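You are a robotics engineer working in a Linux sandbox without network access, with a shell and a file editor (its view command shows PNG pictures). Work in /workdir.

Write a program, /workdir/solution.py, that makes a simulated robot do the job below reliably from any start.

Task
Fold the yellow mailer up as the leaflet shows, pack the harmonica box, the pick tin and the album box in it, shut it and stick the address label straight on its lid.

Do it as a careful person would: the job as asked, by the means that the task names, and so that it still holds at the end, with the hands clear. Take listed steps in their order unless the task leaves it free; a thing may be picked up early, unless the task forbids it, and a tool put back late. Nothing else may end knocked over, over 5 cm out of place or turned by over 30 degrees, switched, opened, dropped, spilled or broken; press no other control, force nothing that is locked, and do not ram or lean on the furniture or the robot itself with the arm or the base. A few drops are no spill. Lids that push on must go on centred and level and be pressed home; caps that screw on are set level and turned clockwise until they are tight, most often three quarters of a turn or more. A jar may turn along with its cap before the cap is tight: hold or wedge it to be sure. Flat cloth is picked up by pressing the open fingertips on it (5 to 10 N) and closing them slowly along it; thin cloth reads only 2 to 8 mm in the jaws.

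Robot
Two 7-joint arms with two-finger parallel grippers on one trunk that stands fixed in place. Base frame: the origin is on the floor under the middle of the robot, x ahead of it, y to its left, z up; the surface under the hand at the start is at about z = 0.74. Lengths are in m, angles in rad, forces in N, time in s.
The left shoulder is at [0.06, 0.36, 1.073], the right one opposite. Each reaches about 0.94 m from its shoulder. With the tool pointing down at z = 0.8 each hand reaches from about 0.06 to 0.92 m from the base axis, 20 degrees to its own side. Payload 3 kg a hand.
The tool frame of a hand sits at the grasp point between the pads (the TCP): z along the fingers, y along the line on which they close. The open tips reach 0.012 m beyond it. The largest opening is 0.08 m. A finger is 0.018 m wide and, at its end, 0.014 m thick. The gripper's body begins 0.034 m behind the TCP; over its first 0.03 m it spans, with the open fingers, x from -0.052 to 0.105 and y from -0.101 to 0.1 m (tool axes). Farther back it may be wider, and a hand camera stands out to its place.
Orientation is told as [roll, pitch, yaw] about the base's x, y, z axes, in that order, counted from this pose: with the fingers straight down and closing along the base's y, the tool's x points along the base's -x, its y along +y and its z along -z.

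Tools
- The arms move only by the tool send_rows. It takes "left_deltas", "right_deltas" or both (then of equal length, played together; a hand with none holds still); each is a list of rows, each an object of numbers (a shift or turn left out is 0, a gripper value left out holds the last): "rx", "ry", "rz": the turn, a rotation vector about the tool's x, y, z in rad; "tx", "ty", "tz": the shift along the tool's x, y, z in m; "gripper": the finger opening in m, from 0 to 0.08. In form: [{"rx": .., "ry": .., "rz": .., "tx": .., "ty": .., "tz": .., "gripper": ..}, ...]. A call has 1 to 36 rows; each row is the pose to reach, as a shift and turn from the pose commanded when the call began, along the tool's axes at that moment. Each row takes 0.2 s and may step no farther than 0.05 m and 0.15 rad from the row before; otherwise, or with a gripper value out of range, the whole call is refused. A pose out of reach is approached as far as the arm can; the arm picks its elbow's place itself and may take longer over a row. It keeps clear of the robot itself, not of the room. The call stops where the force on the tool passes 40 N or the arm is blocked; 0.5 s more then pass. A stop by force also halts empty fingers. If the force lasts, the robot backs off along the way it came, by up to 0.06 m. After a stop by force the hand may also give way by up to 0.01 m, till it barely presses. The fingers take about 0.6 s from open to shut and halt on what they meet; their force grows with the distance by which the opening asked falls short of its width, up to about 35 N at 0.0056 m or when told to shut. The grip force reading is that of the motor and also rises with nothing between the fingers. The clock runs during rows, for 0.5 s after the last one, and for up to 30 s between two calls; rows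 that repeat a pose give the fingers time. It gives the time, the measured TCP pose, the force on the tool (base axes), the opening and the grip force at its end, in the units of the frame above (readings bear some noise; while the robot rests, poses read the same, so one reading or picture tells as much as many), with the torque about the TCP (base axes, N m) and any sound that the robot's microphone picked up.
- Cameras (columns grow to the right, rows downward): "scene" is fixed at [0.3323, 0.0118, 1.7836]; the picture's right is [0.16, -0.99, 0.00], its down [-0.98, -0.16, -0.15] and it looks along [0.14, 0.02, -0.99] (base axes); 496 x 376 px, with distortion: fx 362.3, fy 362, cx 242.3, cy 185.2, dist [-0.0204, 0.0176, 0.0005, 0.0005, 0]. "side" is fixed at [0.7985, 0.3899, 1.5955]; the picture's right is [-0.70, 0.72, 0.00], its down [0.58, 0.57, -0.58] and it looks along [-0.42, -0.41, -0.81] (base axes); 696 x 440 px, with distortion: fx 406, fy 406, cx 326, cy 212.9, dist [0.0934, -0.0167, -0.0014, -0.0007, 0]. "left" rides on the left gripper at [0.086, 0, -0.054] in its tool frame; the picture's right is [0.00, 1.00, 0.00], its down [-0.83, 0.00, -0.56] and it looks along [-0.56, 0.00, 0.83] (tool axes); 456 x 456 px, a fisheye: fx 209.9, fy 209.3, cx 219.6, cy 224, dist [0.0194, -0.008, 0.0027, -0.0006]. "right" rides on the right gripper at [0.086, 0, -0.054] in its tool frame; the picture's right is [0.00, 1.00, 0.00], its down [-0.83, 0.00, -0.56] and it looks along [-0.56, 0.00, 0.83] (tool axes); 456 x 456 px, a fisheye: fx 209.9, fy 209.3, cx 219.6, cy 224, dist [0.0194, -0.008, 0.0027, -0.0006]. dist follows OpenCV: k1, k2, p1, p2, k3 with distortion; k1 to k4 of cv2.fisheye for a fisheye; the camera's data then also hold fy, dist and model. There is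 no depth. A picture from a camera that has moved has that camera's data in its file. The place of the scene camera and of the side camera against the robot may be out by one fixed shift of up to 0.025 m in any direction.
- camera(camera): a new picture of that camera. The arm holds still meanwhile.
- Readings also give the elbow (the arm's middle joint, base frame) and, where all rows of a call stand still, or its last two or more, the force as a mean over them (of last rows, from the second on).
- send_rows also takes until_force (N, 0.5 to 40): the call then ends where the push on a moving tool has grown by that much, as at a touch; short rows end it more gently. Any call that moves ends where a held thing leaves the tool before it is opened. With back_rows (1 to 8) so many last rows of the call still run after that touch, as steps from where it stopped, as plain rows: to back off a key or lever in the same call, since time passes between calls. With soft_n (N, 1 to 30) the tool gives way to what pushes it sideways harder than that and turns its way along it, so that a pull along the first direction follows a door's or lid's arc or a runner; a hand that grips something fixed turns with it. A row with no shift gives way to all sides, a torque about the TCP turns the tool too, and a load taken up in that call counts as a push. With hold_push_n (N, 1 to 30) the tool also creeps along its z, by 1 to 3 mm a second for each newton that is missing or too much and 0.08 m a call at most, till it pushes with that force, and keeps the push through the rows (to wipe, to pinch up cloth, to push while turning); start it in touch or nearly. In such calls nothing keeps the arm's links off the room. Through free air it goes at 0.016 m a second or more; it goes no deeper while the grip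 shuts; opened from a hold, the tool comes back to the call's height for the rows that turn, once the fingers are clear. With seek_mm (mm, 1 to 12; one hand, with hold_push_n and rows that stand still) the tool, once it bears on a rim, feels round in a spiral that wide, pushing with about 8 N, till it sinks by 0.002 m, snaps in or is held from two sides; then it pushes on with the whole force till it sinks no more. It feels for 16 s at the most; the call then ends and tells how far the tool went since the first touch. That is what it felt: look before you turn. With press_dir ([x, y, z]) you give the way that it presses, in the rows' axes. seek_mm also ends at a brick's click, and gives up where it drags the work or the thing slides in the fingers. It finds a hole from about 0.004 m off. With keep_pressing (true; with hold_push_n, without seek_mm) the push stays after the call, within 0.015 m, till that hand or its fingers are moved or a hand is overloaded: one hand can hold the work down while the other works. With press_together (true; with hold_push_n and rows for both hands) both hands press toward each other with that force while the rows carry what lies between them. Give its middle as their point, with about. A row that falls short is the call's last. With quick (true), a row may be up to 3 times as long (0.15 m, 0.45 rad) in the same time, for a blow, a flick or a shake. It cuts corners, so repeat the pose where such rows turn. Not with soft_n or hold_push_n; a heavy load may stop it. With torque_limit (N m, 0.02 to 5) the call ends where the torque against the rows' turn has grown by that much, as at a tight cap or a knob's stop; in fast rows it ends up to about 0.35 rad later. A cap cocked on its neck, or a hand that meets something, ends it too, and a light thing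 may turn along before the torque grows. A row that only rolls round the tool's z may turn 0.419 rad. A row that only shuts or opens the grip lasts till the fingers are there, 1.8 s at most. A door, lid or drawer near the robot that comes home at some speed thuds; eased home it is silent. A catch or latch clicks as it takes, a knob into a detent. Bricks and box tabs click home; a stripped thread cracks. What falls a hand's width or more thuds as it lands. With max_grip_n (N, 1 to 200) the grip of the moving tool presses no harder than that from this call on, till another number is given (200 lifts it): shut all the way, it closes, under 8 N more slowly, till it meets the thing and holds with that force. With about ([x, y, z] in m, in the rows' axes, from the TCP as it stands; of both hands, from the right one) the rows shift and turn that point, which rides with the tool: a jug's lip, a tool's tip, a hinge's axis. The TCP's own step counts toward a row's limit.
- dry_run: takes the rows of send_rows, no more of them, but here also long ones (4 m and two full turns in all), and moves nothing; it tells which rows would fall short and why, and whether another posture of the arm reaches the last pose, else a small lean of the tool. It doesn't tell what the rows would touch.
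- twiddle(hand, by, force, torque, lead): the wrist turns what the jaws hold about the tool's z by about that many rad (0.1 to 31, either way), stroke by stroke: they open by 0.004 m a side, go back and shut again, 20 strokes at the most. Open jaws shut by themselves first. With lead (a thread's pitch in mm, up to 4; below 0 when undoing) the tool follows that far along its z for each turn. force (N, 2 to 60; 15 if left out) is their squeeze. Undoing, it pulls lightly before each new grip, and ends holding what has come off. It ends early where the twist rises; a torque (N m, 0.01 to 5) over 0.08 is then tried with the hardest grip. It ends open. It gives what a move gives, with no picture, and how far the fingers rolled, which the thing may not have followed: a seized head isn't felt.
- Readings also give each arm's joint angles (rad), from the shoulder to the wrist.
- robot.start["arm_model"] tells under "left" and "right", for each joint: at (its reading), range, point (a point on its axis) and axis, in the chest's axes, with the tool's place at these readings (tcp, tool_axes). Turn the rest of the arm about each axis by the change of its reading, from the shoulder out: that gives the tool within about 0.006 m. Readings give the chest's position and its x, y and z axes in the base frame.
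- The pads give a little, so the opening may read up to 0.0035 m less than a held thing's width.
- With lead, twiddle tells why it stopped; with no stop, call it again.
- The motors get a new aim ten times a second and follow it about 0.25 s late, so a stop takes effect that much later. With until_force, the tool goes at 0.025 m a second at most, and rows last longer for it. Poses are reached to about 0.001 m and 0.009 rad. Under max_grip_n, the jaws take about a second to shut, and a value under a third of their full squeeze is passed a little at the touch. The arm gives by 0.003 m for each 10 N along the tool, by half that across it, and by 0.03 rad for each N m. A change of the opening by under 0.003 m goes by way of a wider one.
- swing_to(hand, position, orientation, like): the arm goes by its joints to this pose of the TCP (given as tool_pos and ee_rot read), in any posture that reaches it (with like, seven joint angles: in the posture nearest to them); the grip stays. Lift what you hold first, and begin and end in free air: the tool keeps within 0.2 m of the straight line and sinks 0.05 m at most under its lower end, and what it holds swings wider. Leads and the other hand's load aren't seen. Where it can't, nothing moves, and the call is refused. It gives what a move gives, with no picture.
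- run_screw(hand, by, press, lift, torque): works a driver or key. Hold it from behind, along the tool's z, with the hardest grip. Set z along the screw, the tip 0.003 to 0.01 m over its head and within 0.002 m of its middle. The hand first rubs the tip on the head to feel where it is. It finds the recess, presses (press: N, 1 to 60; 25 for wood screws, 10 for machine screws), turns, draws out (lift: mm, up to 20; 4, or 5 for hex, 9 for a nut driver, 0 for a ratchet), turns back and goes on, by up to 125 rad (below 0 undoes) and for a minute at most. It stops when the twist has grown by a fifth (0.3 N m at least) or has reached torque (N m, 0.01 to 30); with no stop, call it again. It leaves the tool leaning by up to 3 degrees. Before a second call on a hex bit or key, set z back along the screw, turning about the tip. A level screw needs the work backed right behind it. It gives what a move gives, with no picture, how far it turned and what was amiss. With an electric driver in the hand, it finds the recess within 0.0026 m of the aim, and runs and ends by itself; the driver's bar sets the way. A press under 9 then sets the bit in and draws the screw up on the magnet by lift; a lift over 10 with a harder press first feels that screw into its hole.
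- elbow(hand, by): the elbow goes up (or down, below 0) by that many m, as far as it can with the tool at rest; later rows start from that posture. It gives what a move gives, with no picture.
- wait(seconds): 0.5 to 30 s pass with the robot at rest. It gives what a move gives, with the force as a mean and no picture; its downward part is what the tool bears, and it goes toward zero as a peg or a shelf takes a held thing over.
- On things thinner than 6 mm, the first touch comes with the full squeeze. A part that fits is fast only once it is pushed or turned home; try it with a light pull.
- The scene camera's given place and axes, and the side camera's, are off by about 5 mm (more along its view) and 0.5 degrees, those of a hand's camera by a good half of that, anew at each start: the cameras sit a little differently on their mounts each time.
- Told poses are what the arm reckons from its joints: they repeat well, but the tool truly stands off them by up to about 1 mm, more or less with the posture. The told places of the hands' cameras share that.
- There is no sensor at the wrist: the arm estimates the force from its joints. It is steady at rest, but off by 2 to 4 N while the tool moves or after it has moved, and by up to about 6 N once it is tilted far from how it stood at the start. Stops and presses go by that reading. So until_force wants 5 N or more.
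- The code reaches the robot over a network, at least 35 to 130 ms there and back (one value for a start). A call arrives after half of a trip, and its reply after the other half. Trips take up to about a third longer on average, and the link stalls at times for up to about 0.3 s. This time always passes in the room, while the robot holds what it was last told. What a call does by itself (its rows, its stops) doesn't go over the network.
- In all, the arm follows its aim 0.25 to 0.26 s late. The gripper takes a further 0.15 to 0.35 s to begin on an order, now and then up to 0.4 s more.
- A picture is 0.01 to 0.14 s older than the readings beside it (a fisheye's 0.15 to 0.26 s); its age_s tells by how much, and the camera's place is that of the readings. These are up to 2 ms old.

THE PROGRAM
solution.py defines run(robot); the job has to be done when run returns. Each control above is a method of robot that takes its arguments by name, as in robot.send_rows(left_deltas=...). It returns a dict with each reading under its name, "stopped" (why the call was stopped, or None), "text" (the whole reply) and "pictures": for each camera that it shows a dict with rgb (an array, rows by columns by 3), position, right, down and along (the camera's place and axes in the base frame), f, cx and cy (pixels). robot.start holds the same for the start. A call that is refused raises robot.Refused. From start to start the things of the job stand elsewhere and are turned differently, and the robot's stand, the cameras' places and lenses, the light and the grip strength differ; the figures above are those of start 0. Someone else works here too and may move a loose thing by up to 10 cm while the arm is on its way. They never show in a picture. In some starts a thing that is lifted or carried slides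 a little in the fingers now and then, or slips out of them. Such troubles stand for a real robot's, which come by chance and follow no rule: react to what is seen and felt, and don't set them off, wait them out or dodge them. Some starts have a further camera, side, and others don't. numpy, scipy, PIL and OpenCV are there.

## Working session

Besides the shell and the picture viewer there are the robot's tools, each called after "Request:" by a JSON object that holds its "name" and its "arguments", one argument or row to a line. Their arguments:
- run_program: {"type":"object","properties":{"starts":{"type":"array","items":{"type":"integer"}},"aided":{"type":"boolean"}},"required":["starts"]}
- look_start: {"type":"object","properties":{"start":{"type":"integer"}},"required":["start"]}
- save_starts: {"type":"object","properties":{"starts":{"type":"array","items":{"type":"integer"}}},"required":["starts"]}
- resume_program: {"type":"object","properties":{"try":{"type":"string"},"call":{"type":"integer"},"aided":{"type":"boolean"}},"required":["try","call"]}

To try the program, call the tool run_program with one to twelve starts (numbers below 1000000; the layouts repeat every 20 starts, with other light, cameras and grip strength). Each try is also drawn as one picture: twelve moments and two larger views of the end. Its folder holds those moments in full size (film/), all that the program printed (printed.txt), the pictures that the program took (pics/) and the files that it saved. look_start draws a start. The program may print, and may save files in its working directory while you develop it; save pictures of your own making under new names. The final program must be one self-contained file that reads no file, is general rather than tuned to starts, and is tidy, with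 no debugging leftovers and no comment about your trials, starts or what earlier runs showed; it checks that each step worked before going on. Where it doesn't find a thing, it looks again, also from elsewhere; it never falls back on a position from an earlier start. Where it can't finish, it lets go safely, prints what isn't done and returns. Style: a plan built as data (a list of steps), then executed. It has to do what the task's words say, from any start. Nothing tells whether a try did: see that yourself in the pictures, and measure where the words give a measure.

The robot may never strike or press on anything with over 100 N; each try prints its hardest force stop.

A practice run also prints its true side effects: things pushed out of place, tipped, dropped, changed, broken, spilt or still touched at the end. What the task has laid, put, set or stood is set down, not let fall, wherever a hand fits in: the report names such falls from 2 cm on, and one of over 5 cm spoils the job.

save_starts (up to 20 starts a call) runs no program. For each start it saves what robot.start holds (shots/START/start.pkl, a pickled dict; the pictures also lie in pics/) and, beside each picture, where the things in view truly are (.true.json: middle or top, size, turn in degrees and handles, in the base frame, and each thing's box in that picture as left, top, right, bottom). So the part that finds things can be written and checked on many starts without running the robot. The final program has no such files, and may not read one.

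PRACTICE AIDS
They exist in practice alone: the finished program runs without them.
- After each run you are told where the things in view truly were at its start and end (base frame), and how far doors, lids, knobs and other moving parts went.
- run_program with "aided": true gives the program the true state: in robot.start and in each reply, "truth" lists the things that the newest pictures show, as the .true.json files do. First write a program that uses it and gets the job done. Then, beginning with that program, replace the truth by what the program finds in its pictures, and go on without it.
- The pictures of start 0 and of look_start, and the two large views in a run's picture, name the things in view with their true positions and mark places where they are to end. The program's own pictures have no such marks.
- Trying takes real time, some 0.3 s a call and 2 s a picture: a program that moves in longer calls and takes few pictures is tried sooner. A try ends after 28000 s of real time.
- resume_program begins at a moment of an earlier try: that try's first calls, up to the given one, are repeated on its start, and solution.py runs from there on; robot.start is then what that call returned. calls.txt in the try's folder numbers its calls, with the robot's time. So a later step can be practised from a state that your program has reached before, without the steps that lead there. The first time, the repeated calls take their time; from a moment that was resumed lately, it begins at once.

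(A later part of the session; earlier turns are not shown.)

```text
truly, parts that move: yellow mailer right inner wall turns from 90 (shut) to 0 (open) degrees: -0 at the start, -0 to 104.6 on the way, 89.9 at the end; yellow mailer right wall top turns from 90 (shut) to 0 (open) degrees: -0 at the start, -0.7 to 90.4 on the way, 89.5 at the end; yellow mailer left lid wing turns from 90 (shut) to 0 (open) degrees: -0 at the start, -0 to 166 on the way, 96.8 at the end; yellow mailer left back ear turns from 90 (shut) to 0 (open) degrees: -0 at the start, -7.3 to 143.8 on the way, 89.5 at the end; yellow mailer lid turns from 90 (shut) to 0 (open) degrees: -0 at the start, -89.1 to 93.3 on the way, 93.1 at the end; yellow mailer back wall turns from 90 (shut) to 0 (open) degrees: -0 at the start, -0 to 139.7 on the way, 89.3 at the end; yellow mailer right outer wall turns from 90 (shut) to 0 (open) degrees: 0 at the start, -0.1 to 90.4 on the way, 89.6 at the end; yellow mailer right front ear turns from 90 (shut) to 0 (open) degrees: -0 at the start, -43.8 to 160.3 on the way, 89.5 at the end
The mailer is folded, packed, shut and labelled.

start 104: the program ran to its end; ended at 331 s after 169 calls; force stops 0; side effects: floor lamp was pushed out of place; picture: runs/032_start104/film.png
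truly, at the start (base frame, m): yellow mailer middle [0.411, -0.015, 0.742], turned -78.0 degrees; harmonica box middle [0.45, -0.306, 0.75], turned -100.0 degrees; yellow mailer inside top [0.415, -0.015, 0.743], turned -78.0 degrees; pick tin middle [0.27, -0.259, 0.748], turned -56.0 degrees; album box middle [0.363, -0.315, 0.748], turned 69.0 degrees; address label middle [0.587, 0.274, 0.815], turned -105.0 degrees; yellow mailer left outer wall middle [0.385, 0.106, 0.742], turned to 0.0 degrees (shut 90.0, open 0.0); yellow mailer back wall middle [0.502, 0.004, 0.742], turned to -0.0 degrees (shut 90.0, open 0.0); yellow mailer left back ear middle [0.477, 0.111, 0.742], turned to -0.0 degrees (shut 90.0, open 0.0); yellow mailer left wall top middle [0.377, 0.144, 0.742], turned to -0.0 degrees (shut 90.0, open 0.0); yellow mailer front wall middle [0.322, -0.035, 0.742], turned to -0.0 degrees (shut 90.0, open 0.0); yellow mailer left front ear middle [0.3, 0.073, 0.742], turned to -0.0 degrees (shut 90.0, open 0.0); yellow mailer left inner wall middle [0.369, 0.181, 0.742], turned to -0.0 degrees (shut 90.0, open 0.0); yellow mailer right outer wall middle [0.438, -0.137, 0.742], turned to -0.0 degrees (shut 90.0, open 0.0); yellow mailer left lid wing middle [0.568, 0.124, 0.742], turned to -0.0 degrees (shut 90.0, open 0.0); yellow mailer lid middle [0.59, 0.023, 0.742], turned to -0.0 degrees (shut 90.0, open 0.0)
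truly, at the end (base frame, m): yellow mailer middle [0.433, -0.086, 0.741], turned -179.0 degrees; harmonica box middle [0.672, -0.388, 0.75], turned -180.0 degrees; yellow mailer inside top [0.433, -0.09, 0.743], turned -179.0 degrees; pick tin middle [0.479, 0.185, 0.748], turned -105.0 degrees; album box middle [0.752, -0.354, 0.748], turned 90.0 degrees; address label middle [0.587, 0.274, 0.815], turned -105.0 degrees; yellow mailer front wall middle [0.432, -0.02, 0.775], turned to 74.4 degrees (shut 90.0, open 0.0); yellow mailer right front ear middle [0.322, -0.021, 0.774], turned to 0.0 degrees (shut 90.0, open 0.0); yellow mailer lid middle [0.434, -0.269, 0.742], turned to -0.0 degrees (shut 90.0, open 0.0); yellow mailer tuck flap middle [0.435, -0.355, 0.742], turned to 0.0 degrees (shut 90.0, open 0.0); yellow mailer right lid wing middle [0.331, -0.269, 0.742], turned to 0.0 degrees (shut 90.0, open 0.0); yellow mailer left front ear middle [0.542, -0.019, 0.774], turned to 0.1 degrees (shut 90.0, open 0.0); yellow mailer back wall middle [0.433, -0.178, 0.742], turned to 0.0 degrees (shut 90.0, open 0.0); yellow mailer left lid wing middle [0.538, -0.267, 0.742], turned to 0.1 degrees (shut 90.0, open 0.0); yellow mailer right back ear middle [0.323, -0.178, 0.742], turned to 0.0 degrees (shut 90.0, open 0.0); yellow mailer right outer wall middle [0.309, -0.087, 0.742], turned to 0.3 degrees (shut 90.0, open 0.0)
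truly, parts that move: yellow mailer left outer wall turns from 90 (shut) to 0 (open) degrees: 0 at the start, 0 to 0.4 on the way, 0.3 at the end; yellow mailer back wall turns from 90 (shut) to 0 (open) degrees: -0 at the start, -0 to 3.5 on the way, 0 at the end; yellow mailer left back ear turns from 90 (shut) to 0 (open) degrees: -0 at the start, -0 to 0.1 on the way, 0.1 at the end; yellow mailer left wall top turns from 90 (shut) to 0 (open) degrees: -0 at the start, -0 to 0.1 on the way, 0 at the end; yellow mailer front wall turns from 90 (shut) to 0 (open) degrees: -0 at the start, -0 to 129.1 on the way, 74.4 at the end; yellow mailer left front ear turns from 90 (shut) to 0 (open) degrees: -0 at the start, -0 to 0.1 on the way, 0.1 at the end; yellow mailer left inner wall turns from 90 (shut) to 0 (open) degrees: -0 at the start, -0 to -0 on the way, 0 at the end; yellow mailer right outer wall turns from 90 (shut) to 0 (open) degrees: -0 at the start, -0 to 0.5 on the way, 0.3 at the end
Could not crease the back wall: 4 tries to crease the back wall failed

start 105: the program ran to its end; ended at 763 s after 327 calls; force stops 5, the hardest at 45 N; side effects: none; picture: runs/032_start105/film.png
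truly, at the start (base frame, m): yellow mailer middle [0.469, -0.06, 0.741], turned -79.0 degrees; harmonica box middle [0.5, -0.264, 0.753], turned -2.0 degrees; yellow mailer inside top [0.473, -0.059, 0.743], turned -79.0 degrees; pick tin middle [0.604, -0.207, 0.748], turned -173.0 degrees; album box middle [0.703, -0.24, 0.748], turned -152.0 degrees; address label middle [0.684, 0.32, 0.815], turned -66.0 degrees; yellow mailer left lid wing middle [0.627, 0.077, 0.741], turned to 0.0 degrees (shut 90.0, open 0.0); yellow mailer right inner wall middle [0.508, -0.257, 0.741], turned to 0.0 degrees (shut 90.0, open 0.0); yellow mailer right wall top middle [0.501, -0.22, 0.741], turned to 0.0 degrees (shut 90.0, open 0.0); label feeder middle [0.719, 0.336, 0.777], turned -66.0 degrees; yellow mailer right outer wall middle [0.493, -0.182, 0.741], turned to -0.0 degrees (shut 90.0, open 0.0); yellow mailer right front ear middle [0.402, -0.186, 0.741], turned to -0.0 degrees (shut 90.0, open 0.0); yellow mailer left back ear middle [0.536, 0.066, 0.741], turned to 0.0 degrees (shut 90.0, open 0.0); leaflet middle [0.92, 0.105, 0.873], turned -91.0 degrees; yellow mailer tuck flap middle [0.733, -0.007, 0.741], turned to -0.0 degrees (shut 90.0, open 0.0); yellow mailer lid middle [0.648, -0.024, 0.741], turned to -0.0 degrees (shut 90.0, open 0.0)
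truly, at the end (base frame, m): yellow mailer middle [0.5, -0.064, 0.742], turned -90.0 degrees; harmonica box middle [0.672, -0.337, 0.75], turned 0.0 degrees; yellow mailer inside top [0.504, -0.064, 0.743], turned -90.0 degrees; pick tin middle [0.356, -0.328, 0.748], turned 165.0 degrees; album box middle [0.732, -0.269, 0.748], turned -165.0 degrees; address label middle [0.684, 0.32, 0.815], turned -66.0 degrees; yellow mailer right lid wing middle [0.582, -0.167, 0.865], turned to 0.1 degrees (shut 90.0, open 0.0); yellow mailer left lid wing middle [0.581, 0.04, 0.865], turned to 0.1 degrees (shut 90.0, open 0.0); yellow mailer tuck flap middle [0.599, -0.064, 0.95], turned to -0.4 degrees (shut 90.0, open 0.0); yellow mailer left inner wall middle [0.499, 0.045, 0.831], turned to 3.5 degrees (shut 90.0, open 0.0); yellow mailer left wall top middle [0.499, 0.067, 0.8], turned to 69.9 degrees (shut 90.0, open 0.0); yellow mailer lid middle [0.582, -0.064, 0.865], turned to 0.3 degrees (shut 90.0, open 0.0); yellow mailer right front ear middle [0.47, -0.149, 0.775], turned to 91.4 degrees (shut 90.0, open 0.0); yellow mailer right back ear middle [0.54, -0.152, 0.78], turned to 83.7 degrees (shut 90.0, open 0.0); yellow mailer left outer wall middle [0.499, 0.046, 0.769], turned to 51.0 degrees (shut 90.0, open 0.0); yellow mailer left front ear middle [0.469, 0.019, 0.775], turned to 93.7 degrees (shut 90.0, open 0.0)
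truly, parts that move: yellow mailer left lid wing turns from 90 (shut) to 0 (open) degrees: 0 at the start, 0 to 0.1 on the way, 0.1 at the end; yellow mailer right inner wall turns from 90 (shut) to 0 (open) degrees: 0 at the start, 0 to 0.8 on the way, 0.5 at the end; yellow mailer right wall top turns from 90 (shut) to 0 (open) degrees: 0 at the start, -0.7 to 0.1 on the way, -0.6 at the end; yellow mailer right outer wall turns from 90 (shut) to 0 (open) degrees: -0 at the start, -1.1 to 1.3 on the way, 0.1 at the end; yellow mailer right front ear turns from 90 (shut) to 0 (open) degrees: -0 at the start, -57.3 to 157.6 on the way, 91.4 at the end; yellow mailer left back ear turns from 90 (shut) to 0 (open) degrees: 0 at the start, -7.8 to 143.3 on the way, 83 at the end; yellow mailer tuck flap turns from 90 (shut) to 0 (open) degrees: -0 at the start, -1.4 to 0.8 on the way, -0.4 at the end; yellow mailer lid turns from 90 (shut) to 0 (open) degrees: -0 at the start, -2.7 to 2 on the way, 0.3 at the end
Could not roll the left side wall: 4 tries to roll the left side wall failed

start 107: the program ran to its end; ended at 732 s after 306 calls; force stops 3, the hardest at 44 N; side effects: none; picture: runs/032_start107/film.png
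truly, at the start (base frame, m): yellow mailer middle [0.49, -0.028, 0.742], turned -89.0 degrees; harmonica box middle [0.5, -0.288, 0.752], turned -164.0 degrees; yellow mailer inside top [0.494, -0.028, 0.743], turned -89.0 degrees; pick tin middle [0.346, -0.234, 0.748], turned 135.0 degrees; album box middle [0.612, -0.252, 0.748], turned 78.0 degrees; address label middle [0.595, 0.294, 0.815], turned -113.0 degrees; yellow mailer left back ear middle [0.579, 0.083, 0.741], turned to 0.0 degrees (shut 90.0, open 0.0); yellow mailer left outer wall middle [0.488, 0.096, 0.742], turned to -0.0 degrees (shut 90.0, open 0.0); yellow mailer left wall top middle [0.488, 0.134, 0.742], turned to -0.0 degrees (shut 90.0, open 0.0); yellow mailer left lid wing middle [0.671, 0.078, 0.741], turned to 0.0 degrees (shut 90.0, open 0.0); yellow mailer left inner wall middle [0.487, 0.173, 0.742], turned to -0.0 degrees (shut 90.0, open 0.0); yellow mailer back wall middle [0.582, -0.027, 0.741], turned to 0.0 degrees (shut 90.0, open 0.0); label feeder middle [0.631, 0.279, 0.777], turned -113.0 degrees; yellow mailer right inner wall middle [0.493, -0.229, 0.741], turned to -0.0 degrees (shut 90.0, open 0.0); yellow mailer lid middle [0.672, -0.026, 0.741], turned to -0.0 degrees (shut 90.0, open 0.0); yellow mailer left front ear middle [0.398, 0.08, 0.742], turned to -0.0 degrees (shut 90.0, open 0.0)
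truly, at the end (base frame, m): yellow mailer middle [0.479, -0.17, 0.741], turned -87.0 degrees; harmonica box middle [0.739, -0.306, 0.75], turned -90.0 degrees; yellow mailer inside top [0.483, -0.17, 0.743], turned -87.0 degrees; pick tin middle [0.815, -0.325, 0.748], turned 90.0 degrees; album box middle [0.783, -0.233, 0.748], turned 90.0 degrees; address label middle [0.595, 0.294, 0.815], turned -113.0 degrees; yellow mailer left lid wing middle [0.557, -0.063, 0.864], turned to 0.1 degrees (shut 90.0, open 0.0); yellow mailer right lid wing middle [0.566, -0.269, 0.864], turned to 0.1 degrees (shut 90.0, open 0.0); yellow mailer tuck flap middle [0.579, -0.165, 0.95], turned to -0.1 degrees (shut 90.0, open 0.0); yellow mailer left inner wall middle [0.474, -0.061, 0.831], turned to 19.1 degrees (shut 90.0, open 0.0); yellow mailer left wall top middle [0.473, -0.038, 0.8], turned to 57.6 degrees (shut 90.0, open 0.0); yellow mailer lid middle [0.562, -0.166, 0.865], turned to 0.1 degrees (shut 90.0, open 0.0); yellow mailer right front ear middle [0.452, -0.255, 0.775], turned to 92.6 degrees (shut 90.0, open 0.0); yellow mailer right back ear middle [0.522, -0.256, 0.78], turned to 82.9 degrees (shut 90.0, open 0.0); yellow mailer left outer wall middle [0.474, -0.059, 0.769], turned to 51.0 degrees (shut 90.0, open 0.0); yellow mailer left back ear middle [0.514, -0.081, 0.78], turned to 84.8 degrees (shut 90.0, open 0.0)
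truly, parts that move: yellow mailer left back ear turns from 90 (shut) to 0 (open) degrees: 0 at the start, -9.3 to 145.8 on the way, 84.8 at the end; yellow mailer left outer wall turns from 90 (shut) to 0 (open) degrees: -0 at the start, -0 to 90.4 on the way, 51 at the end; yellow mailer left wall top turns from 90 (shut) to 0 (open) degrees: -0 at the start, -0 to 98.1 on the way, 57.6 at the end; yellow mailer left lid wing turns from 90 (shut) to 0 (open) degrees: 0 at the start, 0 to 0.1 on the way, 0.1 at the end; yellow mailer left inner wall turns from 90 (shut) to 0 (open) degrees: -0 at the start, -0 to 122 on the way, 19.1 at the end; yellow mailer back wall turns from 90 (shut) to 0 (open) degrees: 0 at the start, 0 to 140.7 on the way, 76 at the end; yellow mailer right inner wall turns from 90 (shut) to 0 (open) degrees: -0 at the start, -0 to 1 on the way, 0.5 at the end; yellow mailer lid turns from 90 (shut) to 0 (open) degrees: -0 at the start, -2.4 to 2.8 on the way, 0.1 at the end
Could not roll the left side wall: 4 tries to roll the left side wall failed

start 109: the program ran to its end; ended at 107 s after 61 calls; force stops 1, the hardest at 40 N; side effects: floor lamp was pushed out of place; floor lamp is still touched; picture: runs/032_start109/film.png
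truly, at the start (base frame, m): yellow mailer middle [0.471, 0.091, 0.742], turned -97.0 degrees; harmonica box middle [0.318, -0.183, 0.75], turned 88.0 degrees; yellow mailer inside top [0.475, 0.09, 0.743], turned -97.0 degrees; pick tin middle [0.459, -0.188, 0.748], turned -125.0 degrees; album box middle [0.38, -0.203, 0.748], turned -91.0 degrees; address label middle [0.638, 0.313, 0.815], turned -70.0 degrees; yellow mailer left back ear middle [0.575, 0.188, 0.742], turned to -0.0 degrees (shut 90.0, open 0.0); label feeder middle [0.674, 0.327, 0.777], turned -70.0 degrees; yellow mailer left wall top middle [0.492, 0.252, 0.742], turned to -0.0 degrees (shut 90.0, open 0.0); yellow mailer left outer wall middle [0.487, 0.214, 0.742], turned to 0.0 degrees (shut 90.0, open 0.0); yellow mailer left inner wall middle [0.497, 0.29, 0.742], turned to -0.0 degrees (shut 90.0, open 0.0); yellow mailer left lid wing middle [0.665, 0.17, 0.742], turned to -0.0 degrees (shut 90.0, open 0.0); yellow mailer back wall middle [0.563, 0.079, 0.742], turned to -0.0 degrees (shut 90.0, open 0.0); yellow mailer lid middle [0.652, 0.068, 0.742], turned to -0.0 degrees (shut 90.0, open 0.0); yellow mailer left front ear middle [0.395, 0.211, 0.742], turned to -0.0 degrees (shut 90.0, open 0.0); yellow mailer front wall middle [0.38, 0.102, 0.742], turned to -0.0 degrees (shut 90.0, open 0.0)
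truly, at the end (base frame, m): yellow mailer middle [0.471, 0.091, 0.742], turned -97.0 degrees; harmonica box middle [0.318, -0.183, 0.75], turned 88.0 degrees; yellow mailer inside top [0.475, 0.09, 0.743], turned -97.0 degrees; pick tin middle [0.459, -0.188, 0.748], turned -125.0 degrees; album box middle [0.38, -0.203, 0.748], turned -91.0 degrees; address label middle [0.638, 0.313, 0.815], turned -70.0 degrees; folded blue t-shirt middle [0.4, 0.61, 0.771], turned -89.0 degrees; folded blue t-shirt middle [0.41, 0.614, 0.75], turned -91.0 degrees
truly, parts that move: yellow mailer left back ear turns from 90 (shut) to 0 (open) degrees: -0 at the start, -0 to -0 on the way, -0 at the end; yellow mailer left wall top turns from 90 (shut) to 0 (open) degrees: -0 at the start, -0 to -0 on the way, -0 at the end; yellow mailer left outer wall turns from 90 (shut) to 0 (open) degrees: 0 at the start, 0 to 0 on the way, 0 at the end; yellow mailer left inner wall turns from 90 (shut) to 0 (open) degrees: -0 at the start, -0 to -0 on the way, -0 at the end; yellow mailer left lid wing turns from 90 (shut) to 0 (open) degrees: -0 at the start, -0 to -0 on the way, -0 at the end; yellow mailer back wall turns from 90 (shut) to 0 (open) degrees: -0 at the start, -0 to -0 on the way, -0 at the end; yellow mailer lid turns from 90 (shut) to 0 (open) degrees: -0 at the start, -0 to -0 on the way, -0 at the end; yellow mailer left front ear turns from 90 (shut) to 0 (open) degrees: -0 at the start, -0 to -0 on the way, -0 at the end
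Could not find the things: 4 tries to find the things failed

start 110: the program ran to its end; ended at 804 s after 352 calls; force stops 6, the hardest at 40 N; side effects: none; picture: runs/032_start110/film.png
truly, at the start (base frame, m): yellow mailer middle [0.495, -0.134, 0.742], turned 50.0 degrees; harmonica box middle [0.56, -0.349, 0.75], turned 170.0 degrees; yellow mailer inside top [0.492, -0.131, 0.743], turned 50.0 degrees; pick tin middle [0.741, -0.255, 0.748], turned 37.0 degrees; album box middle [0.708, -0.463, 0.748], turned -13.0 degrees; address label middle [0.674, 0.128, 0.815], turned -82.0 degrees; yellow mailer right back ear middle [0.496, 0.009, 0.742], turned to -0.0 degrees (shut 90.0, open 0.0); yellow mailer right lid wing middle [0.422, 0.062, 0.742], turned to -0.0 degrees (shut 90.0, open 0.0); yellow mailer right outer wall middle [0.575, -0.039, 0.742], turned to -0.0 degrees (shut 90.0, open 0.0); yellow mailer right wall top middle [0.6, -0.009, 0.742], turned to -0.0 degrees (shut 90.0, open 0.0); yellow mailer back wall middle [0.425, -0.075, 0.742], turned to -0.0 degrees (shut 90.0, open 0.0); yellow mailer lid middle [0.355, -0.017, 0.742], turned to -0.0 degrees (shut 90.0, open 0.0); yellow mailer right inner wall middle [0.624, 0.021, 0.742], turned to -0.0 degrees (shut 90.0, open 0.0); yellow mailer left front ear middle [0.494, -0.277, 0.742], turned to 0.0 degrees (shut 90.0, open 0.0); yellow mailer tuck flap middle [0.289, 0.038, 0.741], turned to 0.0 degrees (shut 90.0, open 0.0); label feeder middle [0.712, 0.134, 0.777], turned -82.0 degrees
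truly, at the end (base frame, m): yellow mailer middle [0.49, -0.218, 0.742], turned -87.0 degrees; harmonica box middle [0.479, -0.499, 0.75], turned -179.0 degrees; yellow mailer inside top [0.494, -0.218, 0.743], turned -87.0 degrees; pick tin middle [0.38, -0.47, 0.748], turned 91.0 degrees; album box middle [0.708, -0.463, 0.748], turned -13.0 degrees; address label middle [0.674, 0.128, 0.815], turned -82.0 degrees; yellow mailer right lid wing middle [0.577, -0.317, 0.865], turned to 0.1 degrees (shut 90.0, open 0.0); yellow mailer left lid wing middle [0.567, -0.11, 0.865], turned to 0.1 degrees (shut 90.0, open 0.0); yellow mailer tuck flap middle [0.59, -0.213, 0.95], turned to -0.3 degrees (shut 90.0, open 0.0); yellow mailer left inner wall middle [0.485, -0.112, 0.828], turned to 25.1 degrees (shut 90.0, open 0.0); yellow mailer left wall top middle [0.484, -0.086, 0.8], turned to 58.6 degrees (shut 90.0, open 0.0); yellow mailer lid middle [0.572, -0.214, 0.865], turned to -0.4 degrees (shut 90.0, open 0.0); yellow mailer right front ear middle [0.464, -0.303, 0.775], turned to 92.9 degrees (shut 90.0, open 0.0); yellow mailer right back ear middle [0.533, -0.303, 0.78], turned to 83.6 degrees (shut 90.0, open 0.0); yellow mailer left outer wall middle [0.485, -0.107, 0.769], turned to 51.0 degrees (shut 90.0, open 0.0); yellow mailer left back ear middle [0.524, -0.129, 0.78], turned to 85.2 degrees (shut 90.0, open 0.0)
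truly, parts that move: yellow mailer right back ear turns from 90 (shut) to 0 (open) degrees: -0 at the start, -8.4 to 145 on the way, 83.6 at the end; yellow mailer right lid wing turns from 90 (shut) to 0 (open) degrees: -0 at the start, -0 to 0.1 on the way, 0.1 at the end; yellow mailer right outer wall turns from 90 (shut) to 0 (open) degrees: -0 at the start, -1.3 to 1.3 on the way, 0.2 at the end; yellow mailer right wall top turns from 90 (shut) to 0 (open) degrees: -0 at the start, -0.8 to 0.6 on the way, -0.6 at the end; yellow mailer back wall turns from 90 (shut) to 0 (open) degrees: -0 at the start, -0 to 140.3 on the way, 78.1 at the end; yellow mailer lid turns from 90 (shut) to 0 (open) degrees: -0 at the start, -2.9 to 2.8 on the way, -0.4 at the end; yellow mailer right inner wall turns from 90 (shut) to 0 (open) degrees: -0 at the start, -0 to 0.9 on the way, 0.6 at the end; yellow mailer left front ear turns from 90 (shut) to 0 (open) degrees: 0 at the start, -46.3 to 158.2 on the way, 88.2 at the end
Could not roll the left side wall: 4 tries to roll the left side wall failed

start 114: the program ran to its end; ended at 947 s after 399 calls; force stops 4, the hardest at 45 N; side effects: none; picture: runs/032_start114/film.png
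truly, at the start (base frame, m): yellow mailer middle [0.559, 0.024, 0.742], turned 20.0 degrees; harmonica box middle [0.431, -0.228, 0.75], turned -3.0 degrees; yellow mailer inside top [0.558, 0.028, 0.743], turned 20.0 degrees; pick tin middle [0.764, -0.146, 0.748], turned -1.0 degrees; album box middle [0.612, -0.251, 0.748], turned 49.0 degrees; address label middle [0.699, 0.291, 0.815], turned -79.0 degrees; yellow mailer left front ear middle [0.485, -0.098, 0.742], turned to -0.0 degrees (shut 90.0, open 0.0); yellow mailer right lid wing middle [0.595, 0.23, 0.742], turned to -0.0 degrees (shut 90.0, open 0.0); yellow mailer lid middle [0.498, 0.196, 0.742], turned to -0.0 degrees (shut 90.0, open 0.0); yellow mailer right back ear middle [0.632, 0.146, 0.742], turned to -0.0 degrees (shut 90.0, open 0.0); yellow mailer back wall middle [0.528, 0.111, 0.742], turned to -0.0 degrees (shut 90.0, open 0.0); yellow mailer front wall middle [0.59, -0.062, 0.742], turned to -0.0 degrees (shut 90.0, open 0.0); yellow mailer tuck flap middle [0.469, 0.278, 0.741], turned to 0.0 degrees (shut 90.0, open 0.0); label feeder middle [0.738, 0.299, 0.777], turned -79.0 degrees; yellow mailer left outer wall middle [0.442, -0.017, 0.742], turned to 0.0 degrees (shut 90.0, open 0.0); yellow mailer left wall top middle [0.405, -0.03, 0.742], turned to -0.0 degrees (shut 90.0, open 0.0)
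truly, at the end (base frame, m): yellow mailer middle [0.49, -0.026, 0.741], turned -91.0 degrees; harmonica box middle [0.376, -0.328, 0.75], turned -15.0 degrees; yellow mailer inside top [0.494, -0.026, 0.743], turned -91.0 degrees; pick tin middle [0.764, -0.146, 0.748], turned -1.0 degrees; album box middle [0.652, -0.313, 0.748], turned 45.0 degrees; address label middle [0.699, 0.291, 0.815], turned -79.0 degrees; yellow mailer tuck flap middle [0.574, -0.028, 0.952], turned to -1.5 degrees (shut 90.0, open 0.0); yellow mailer left lid wing middle [0.564, 0.076, 0.866], turned to 0.7 degrees (shut 90.0, open 0.0); yellow mailer right lid wing middle [0.559, -0.131, 0.866], turned to 0.1 degrees (shut 90.0, open 0.0); yellow mailer right inner wall middle [0.488, -0.129, 0.825], turned to 32.7 degrees (shut 90.0, open 0.0); yellow mailer left wall top middle [0.492, 0.06, 0.813], turned to 86.7 degrees (shut 90.0, open 0.0); yellow mailer right wall top middle [0.487, -0.157, 0.8], turned to 57.6 degrees (shut 90.0, open 0.0); yellow mailer lid middle [0.562, -0.027, 0.867], turned to -1.5 degrees (shut 90.0, open 0.0); yellow mailer left outer wall middle [0.492, 0.063, 0.777], turned to 89.6 degrees (shut 90.0, open 0.0); yellow mailer left front ear middle [0.461, 0.06, 0.775], turned to 89.5 degrees (shut 90.0, open 0.0); yellow mailer left inner wall middle [0.492, 0.056, 0.778], turned to 92.7 degrees (shut 90.0, open 0.0)
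truly, parts that move: yellow mailer left front ear turns from 90 (shut) to 0 (open) degrees: -0 at the start, -52.6 to 158.2 on the way, 89.5 at the end; yellow mailer right lid wing turns from 90 (shut) to 0 (open) degrees: -0 at the start, -0 to 0.1 on the way, 0.1 at the end; yellow mailer lid turns from 90 (shut) to 0 (open) degrees: -0 at the start, -6.9 to 3.1 on the way, -1.5 at the end; yellow mailer right back ear turns from 90 (shut) to 0 (open) degrees: -0 at the start, -8 to 145.5 on the way, 84.4 at the end; yellow mailer back wall turns from 90 (shut) to 0 (open) degrees: -0 at the start, -0 to 140.1 on the way, 83.7 at the end; yellow mailer front wall turns from 90 (shut) to 0 (open) degrees: -0 at the start, -0 to 154.9 on the way, 90.5 at the end; yellow mailer tuck flap turns from 90 (shut) to 0 (open) degrees: 0 at the start, -3.3 to 1 on the way, -1.5 at the end; yellow mailer left outer wall turns from 90 (shut) to 0 (open) degrees: 0 at the start, 0 to 90.4 on the way, 89.6 at the end
Could not roll the right side wall: 4 tries to roll the right side wall failed

start 119: the program ran to its end; ended at 816 s after 340 calls; force stops 4, the hardest at 43 N; side effects: none; picture: runs/032_start119/film.png
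truly, at the start (base frame, m): yellow mailer middle [0.48, -0.084, 0.742], turned 9.0 degrees; harmonica box middle [0.302, -0.297, 0.75], turned 80.0 degrees; yellow mailer inside top [0.479, -0.08, 0.743], turned 9.0 degrees; pick tin middle [0.48, -0.298, 0.748], turned -98.0 degrees; album box middle [0.603, -0.323, 0.748], turned -30.0 degrees; address label middle [0.527, 0.345, 0.815], turned -90.0 degrees; yellow mailer back wall middle [0.465, 0.007, 0.742], turned to -0.0 degrees (shut 90.0, open 0.0); yellow mailer lid middle [0.451, 0.096, 0.742], turned to -0.0 degrees (shut 90.0, open 0.0); yellow mailer left lid wing middle [0.349, 0.079, 0.742], turned to -0.0 degrees (shut 90.0, open 0.0); yellow mailer left back ear middle [0.357, -0.012, 0.742], turned to -0.0 degrees (shut 90.0, open 0.0); yellow mailer left front ear middle [0.386, -0.191, 0.742], turned to -0.0 degrees (shut 90.0, open 0.0); yellow mailer tuck flap middle [0.437, 0.182, 0.741], turned to 0.0 degrees (shut 90.0, open 0.0); yellow mailer left outer wall middle [0.358, -0.104, 0.742], turned to 0.0 degrees (shut 90.0, open 0.0); yellow mailer right lid wing middle [0.553, 0.112, 0.742], turned to -0.0 degrees (shut 90.0, open 0.0); yellow mailer right back ear middle [0.574, 0.023, 0.742], turned to -0.0 degrees (shut 90.0, open 0.0); yellow mailer left wall top middle [0.319, -0.11, 0.742], turned to -0.0 degrees (shut 90.0, open 0.0)
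truly, at the end (base frame, m): yellow mailer middle [0.491, -0.139, 0.742], turned -87.0 degrees; harmonica box middle [0.706, -0.34, 0.75], turned 0.0 degrees; yellow mailer inside top [0.495, -0.139, 0.743], turned -87.0 degrees; pick tin middle [0.802, -0.335, 0.748], turned -180.0 degrees; album box middle [0.749, -0.273, 0.748], turned 90.0 degrees; address label middle [0.527, 0.345, 0.815], turned -90.0 degrees; yellow mailer left lid wing middle [0.567, -0.032, 0.865], turned to 0.1 degrees (shut 90.0, open 0.0); yellow mailer right lid wing middle [0.577, -0.239, 0.865], turned to 0.1 degrees (shut 90.0, open 0.0); yellow mailer tuck flap middle [0.59, -0.135, 0.95], turned to -0.4 degrees (shut 90.0, open 0.0); yellow mailer left inner wall middle [0.486, -0.036, 0.825], turned to 35.4 degrees (shut 90.0, open 0.0); yellow mailer left wall top middle [0.485, -0.008, 0.8], turned to 54.9 degrees (shut 90.0, open 0.0); yellow mailer lid middle [0.572, -0.135, 0.865], turned to -0.5 degrees (shut 90.0, open 0.0); yellow mailer right front ear middle [0.464, -0.225, 0.775], turned to 92.3 degrees (shut 90.0, open 0.0); yellow mailer right back ear middle [0.534, -0.225, 0.78], turned to 83.0 degrees (shut 90.0, open 0.0); yellow mailer left outer wall middle [0.486, -0.029, 0.769], turned to 51.2 degrees (shut 90.0, open 0.0); yellow mailer left back ear middle [0.525, -0.05, 0.78], turned to 84.6 degrees (shut 90.0, open 0.0)
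truly, parts that move: yellow mailer back wall turns from 90 (shut) to 0 (open) degrees: -0 at the start, -0 to 140.2 on the way, 78 at the end; yellow mailer lid turns from 90 (shut) to 0 (open) degrees: -0 at the start, -3 to 2.7 on the way, -0.5 at the end; yellow mailer left lid wing turns from 90 (shut) to 0 (open) degrees: -0 at the start, -0 to 0.1 on the way, 0.1 at the end; yellow mailer left back ear turns from 90 (shut) to 0 (open) degrees: -0 at the start, -8.1 to 145.3 on the way, 84.6 at the end; yellow mailer left front ear turns from 90 (shut) to 0 (open) degrees: -0 at the start, -55.3 to 158.8 on the way, 88.9 at the end; yellow mailer tuck flap turns from 90 (shut) to 0 (open) degrees: 0 at the start, -1.1 to 1.2 on the way, -0.4 at the end; yellow mailer left outer wall turns from 90 (shut) to 0 (open) degrees: 0 at the start, 0 to 90.4 on the way, 51.2 at the end; yellow mailer right lid wing turns from 90 (shut) to 0 (open) degrees: -0 at the start, -0 to 0.1 on the way, 0.1 at the end
Could not roll the left side wall: 4 tries to roll the left side wall failed
```

```bash
cd /workdir && ls && wc -l p/*.py
```

```text
__pycache__
arm.py
barm.py
build.sh
camt.py
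data.py
dev
ed.py
go.sh
kc.py
kin.py
last.sh
lg.sh
mk.sh
mont.py
p
pics
rd.py
runs
shots
sim.py
solution.py
src
start0
tl.py
tools_truth.py
v
vis.py
  230 p/1_geom.py
  276 p/2_see.py
  145 p/3_arms.py
   96 p/4_room.py
  114 p/5_job.py
  357 p/6_fold.py
  117 p/7_pack.py
   87 p/8_label.py
   90 p/9_plan.py
 1512 total
```

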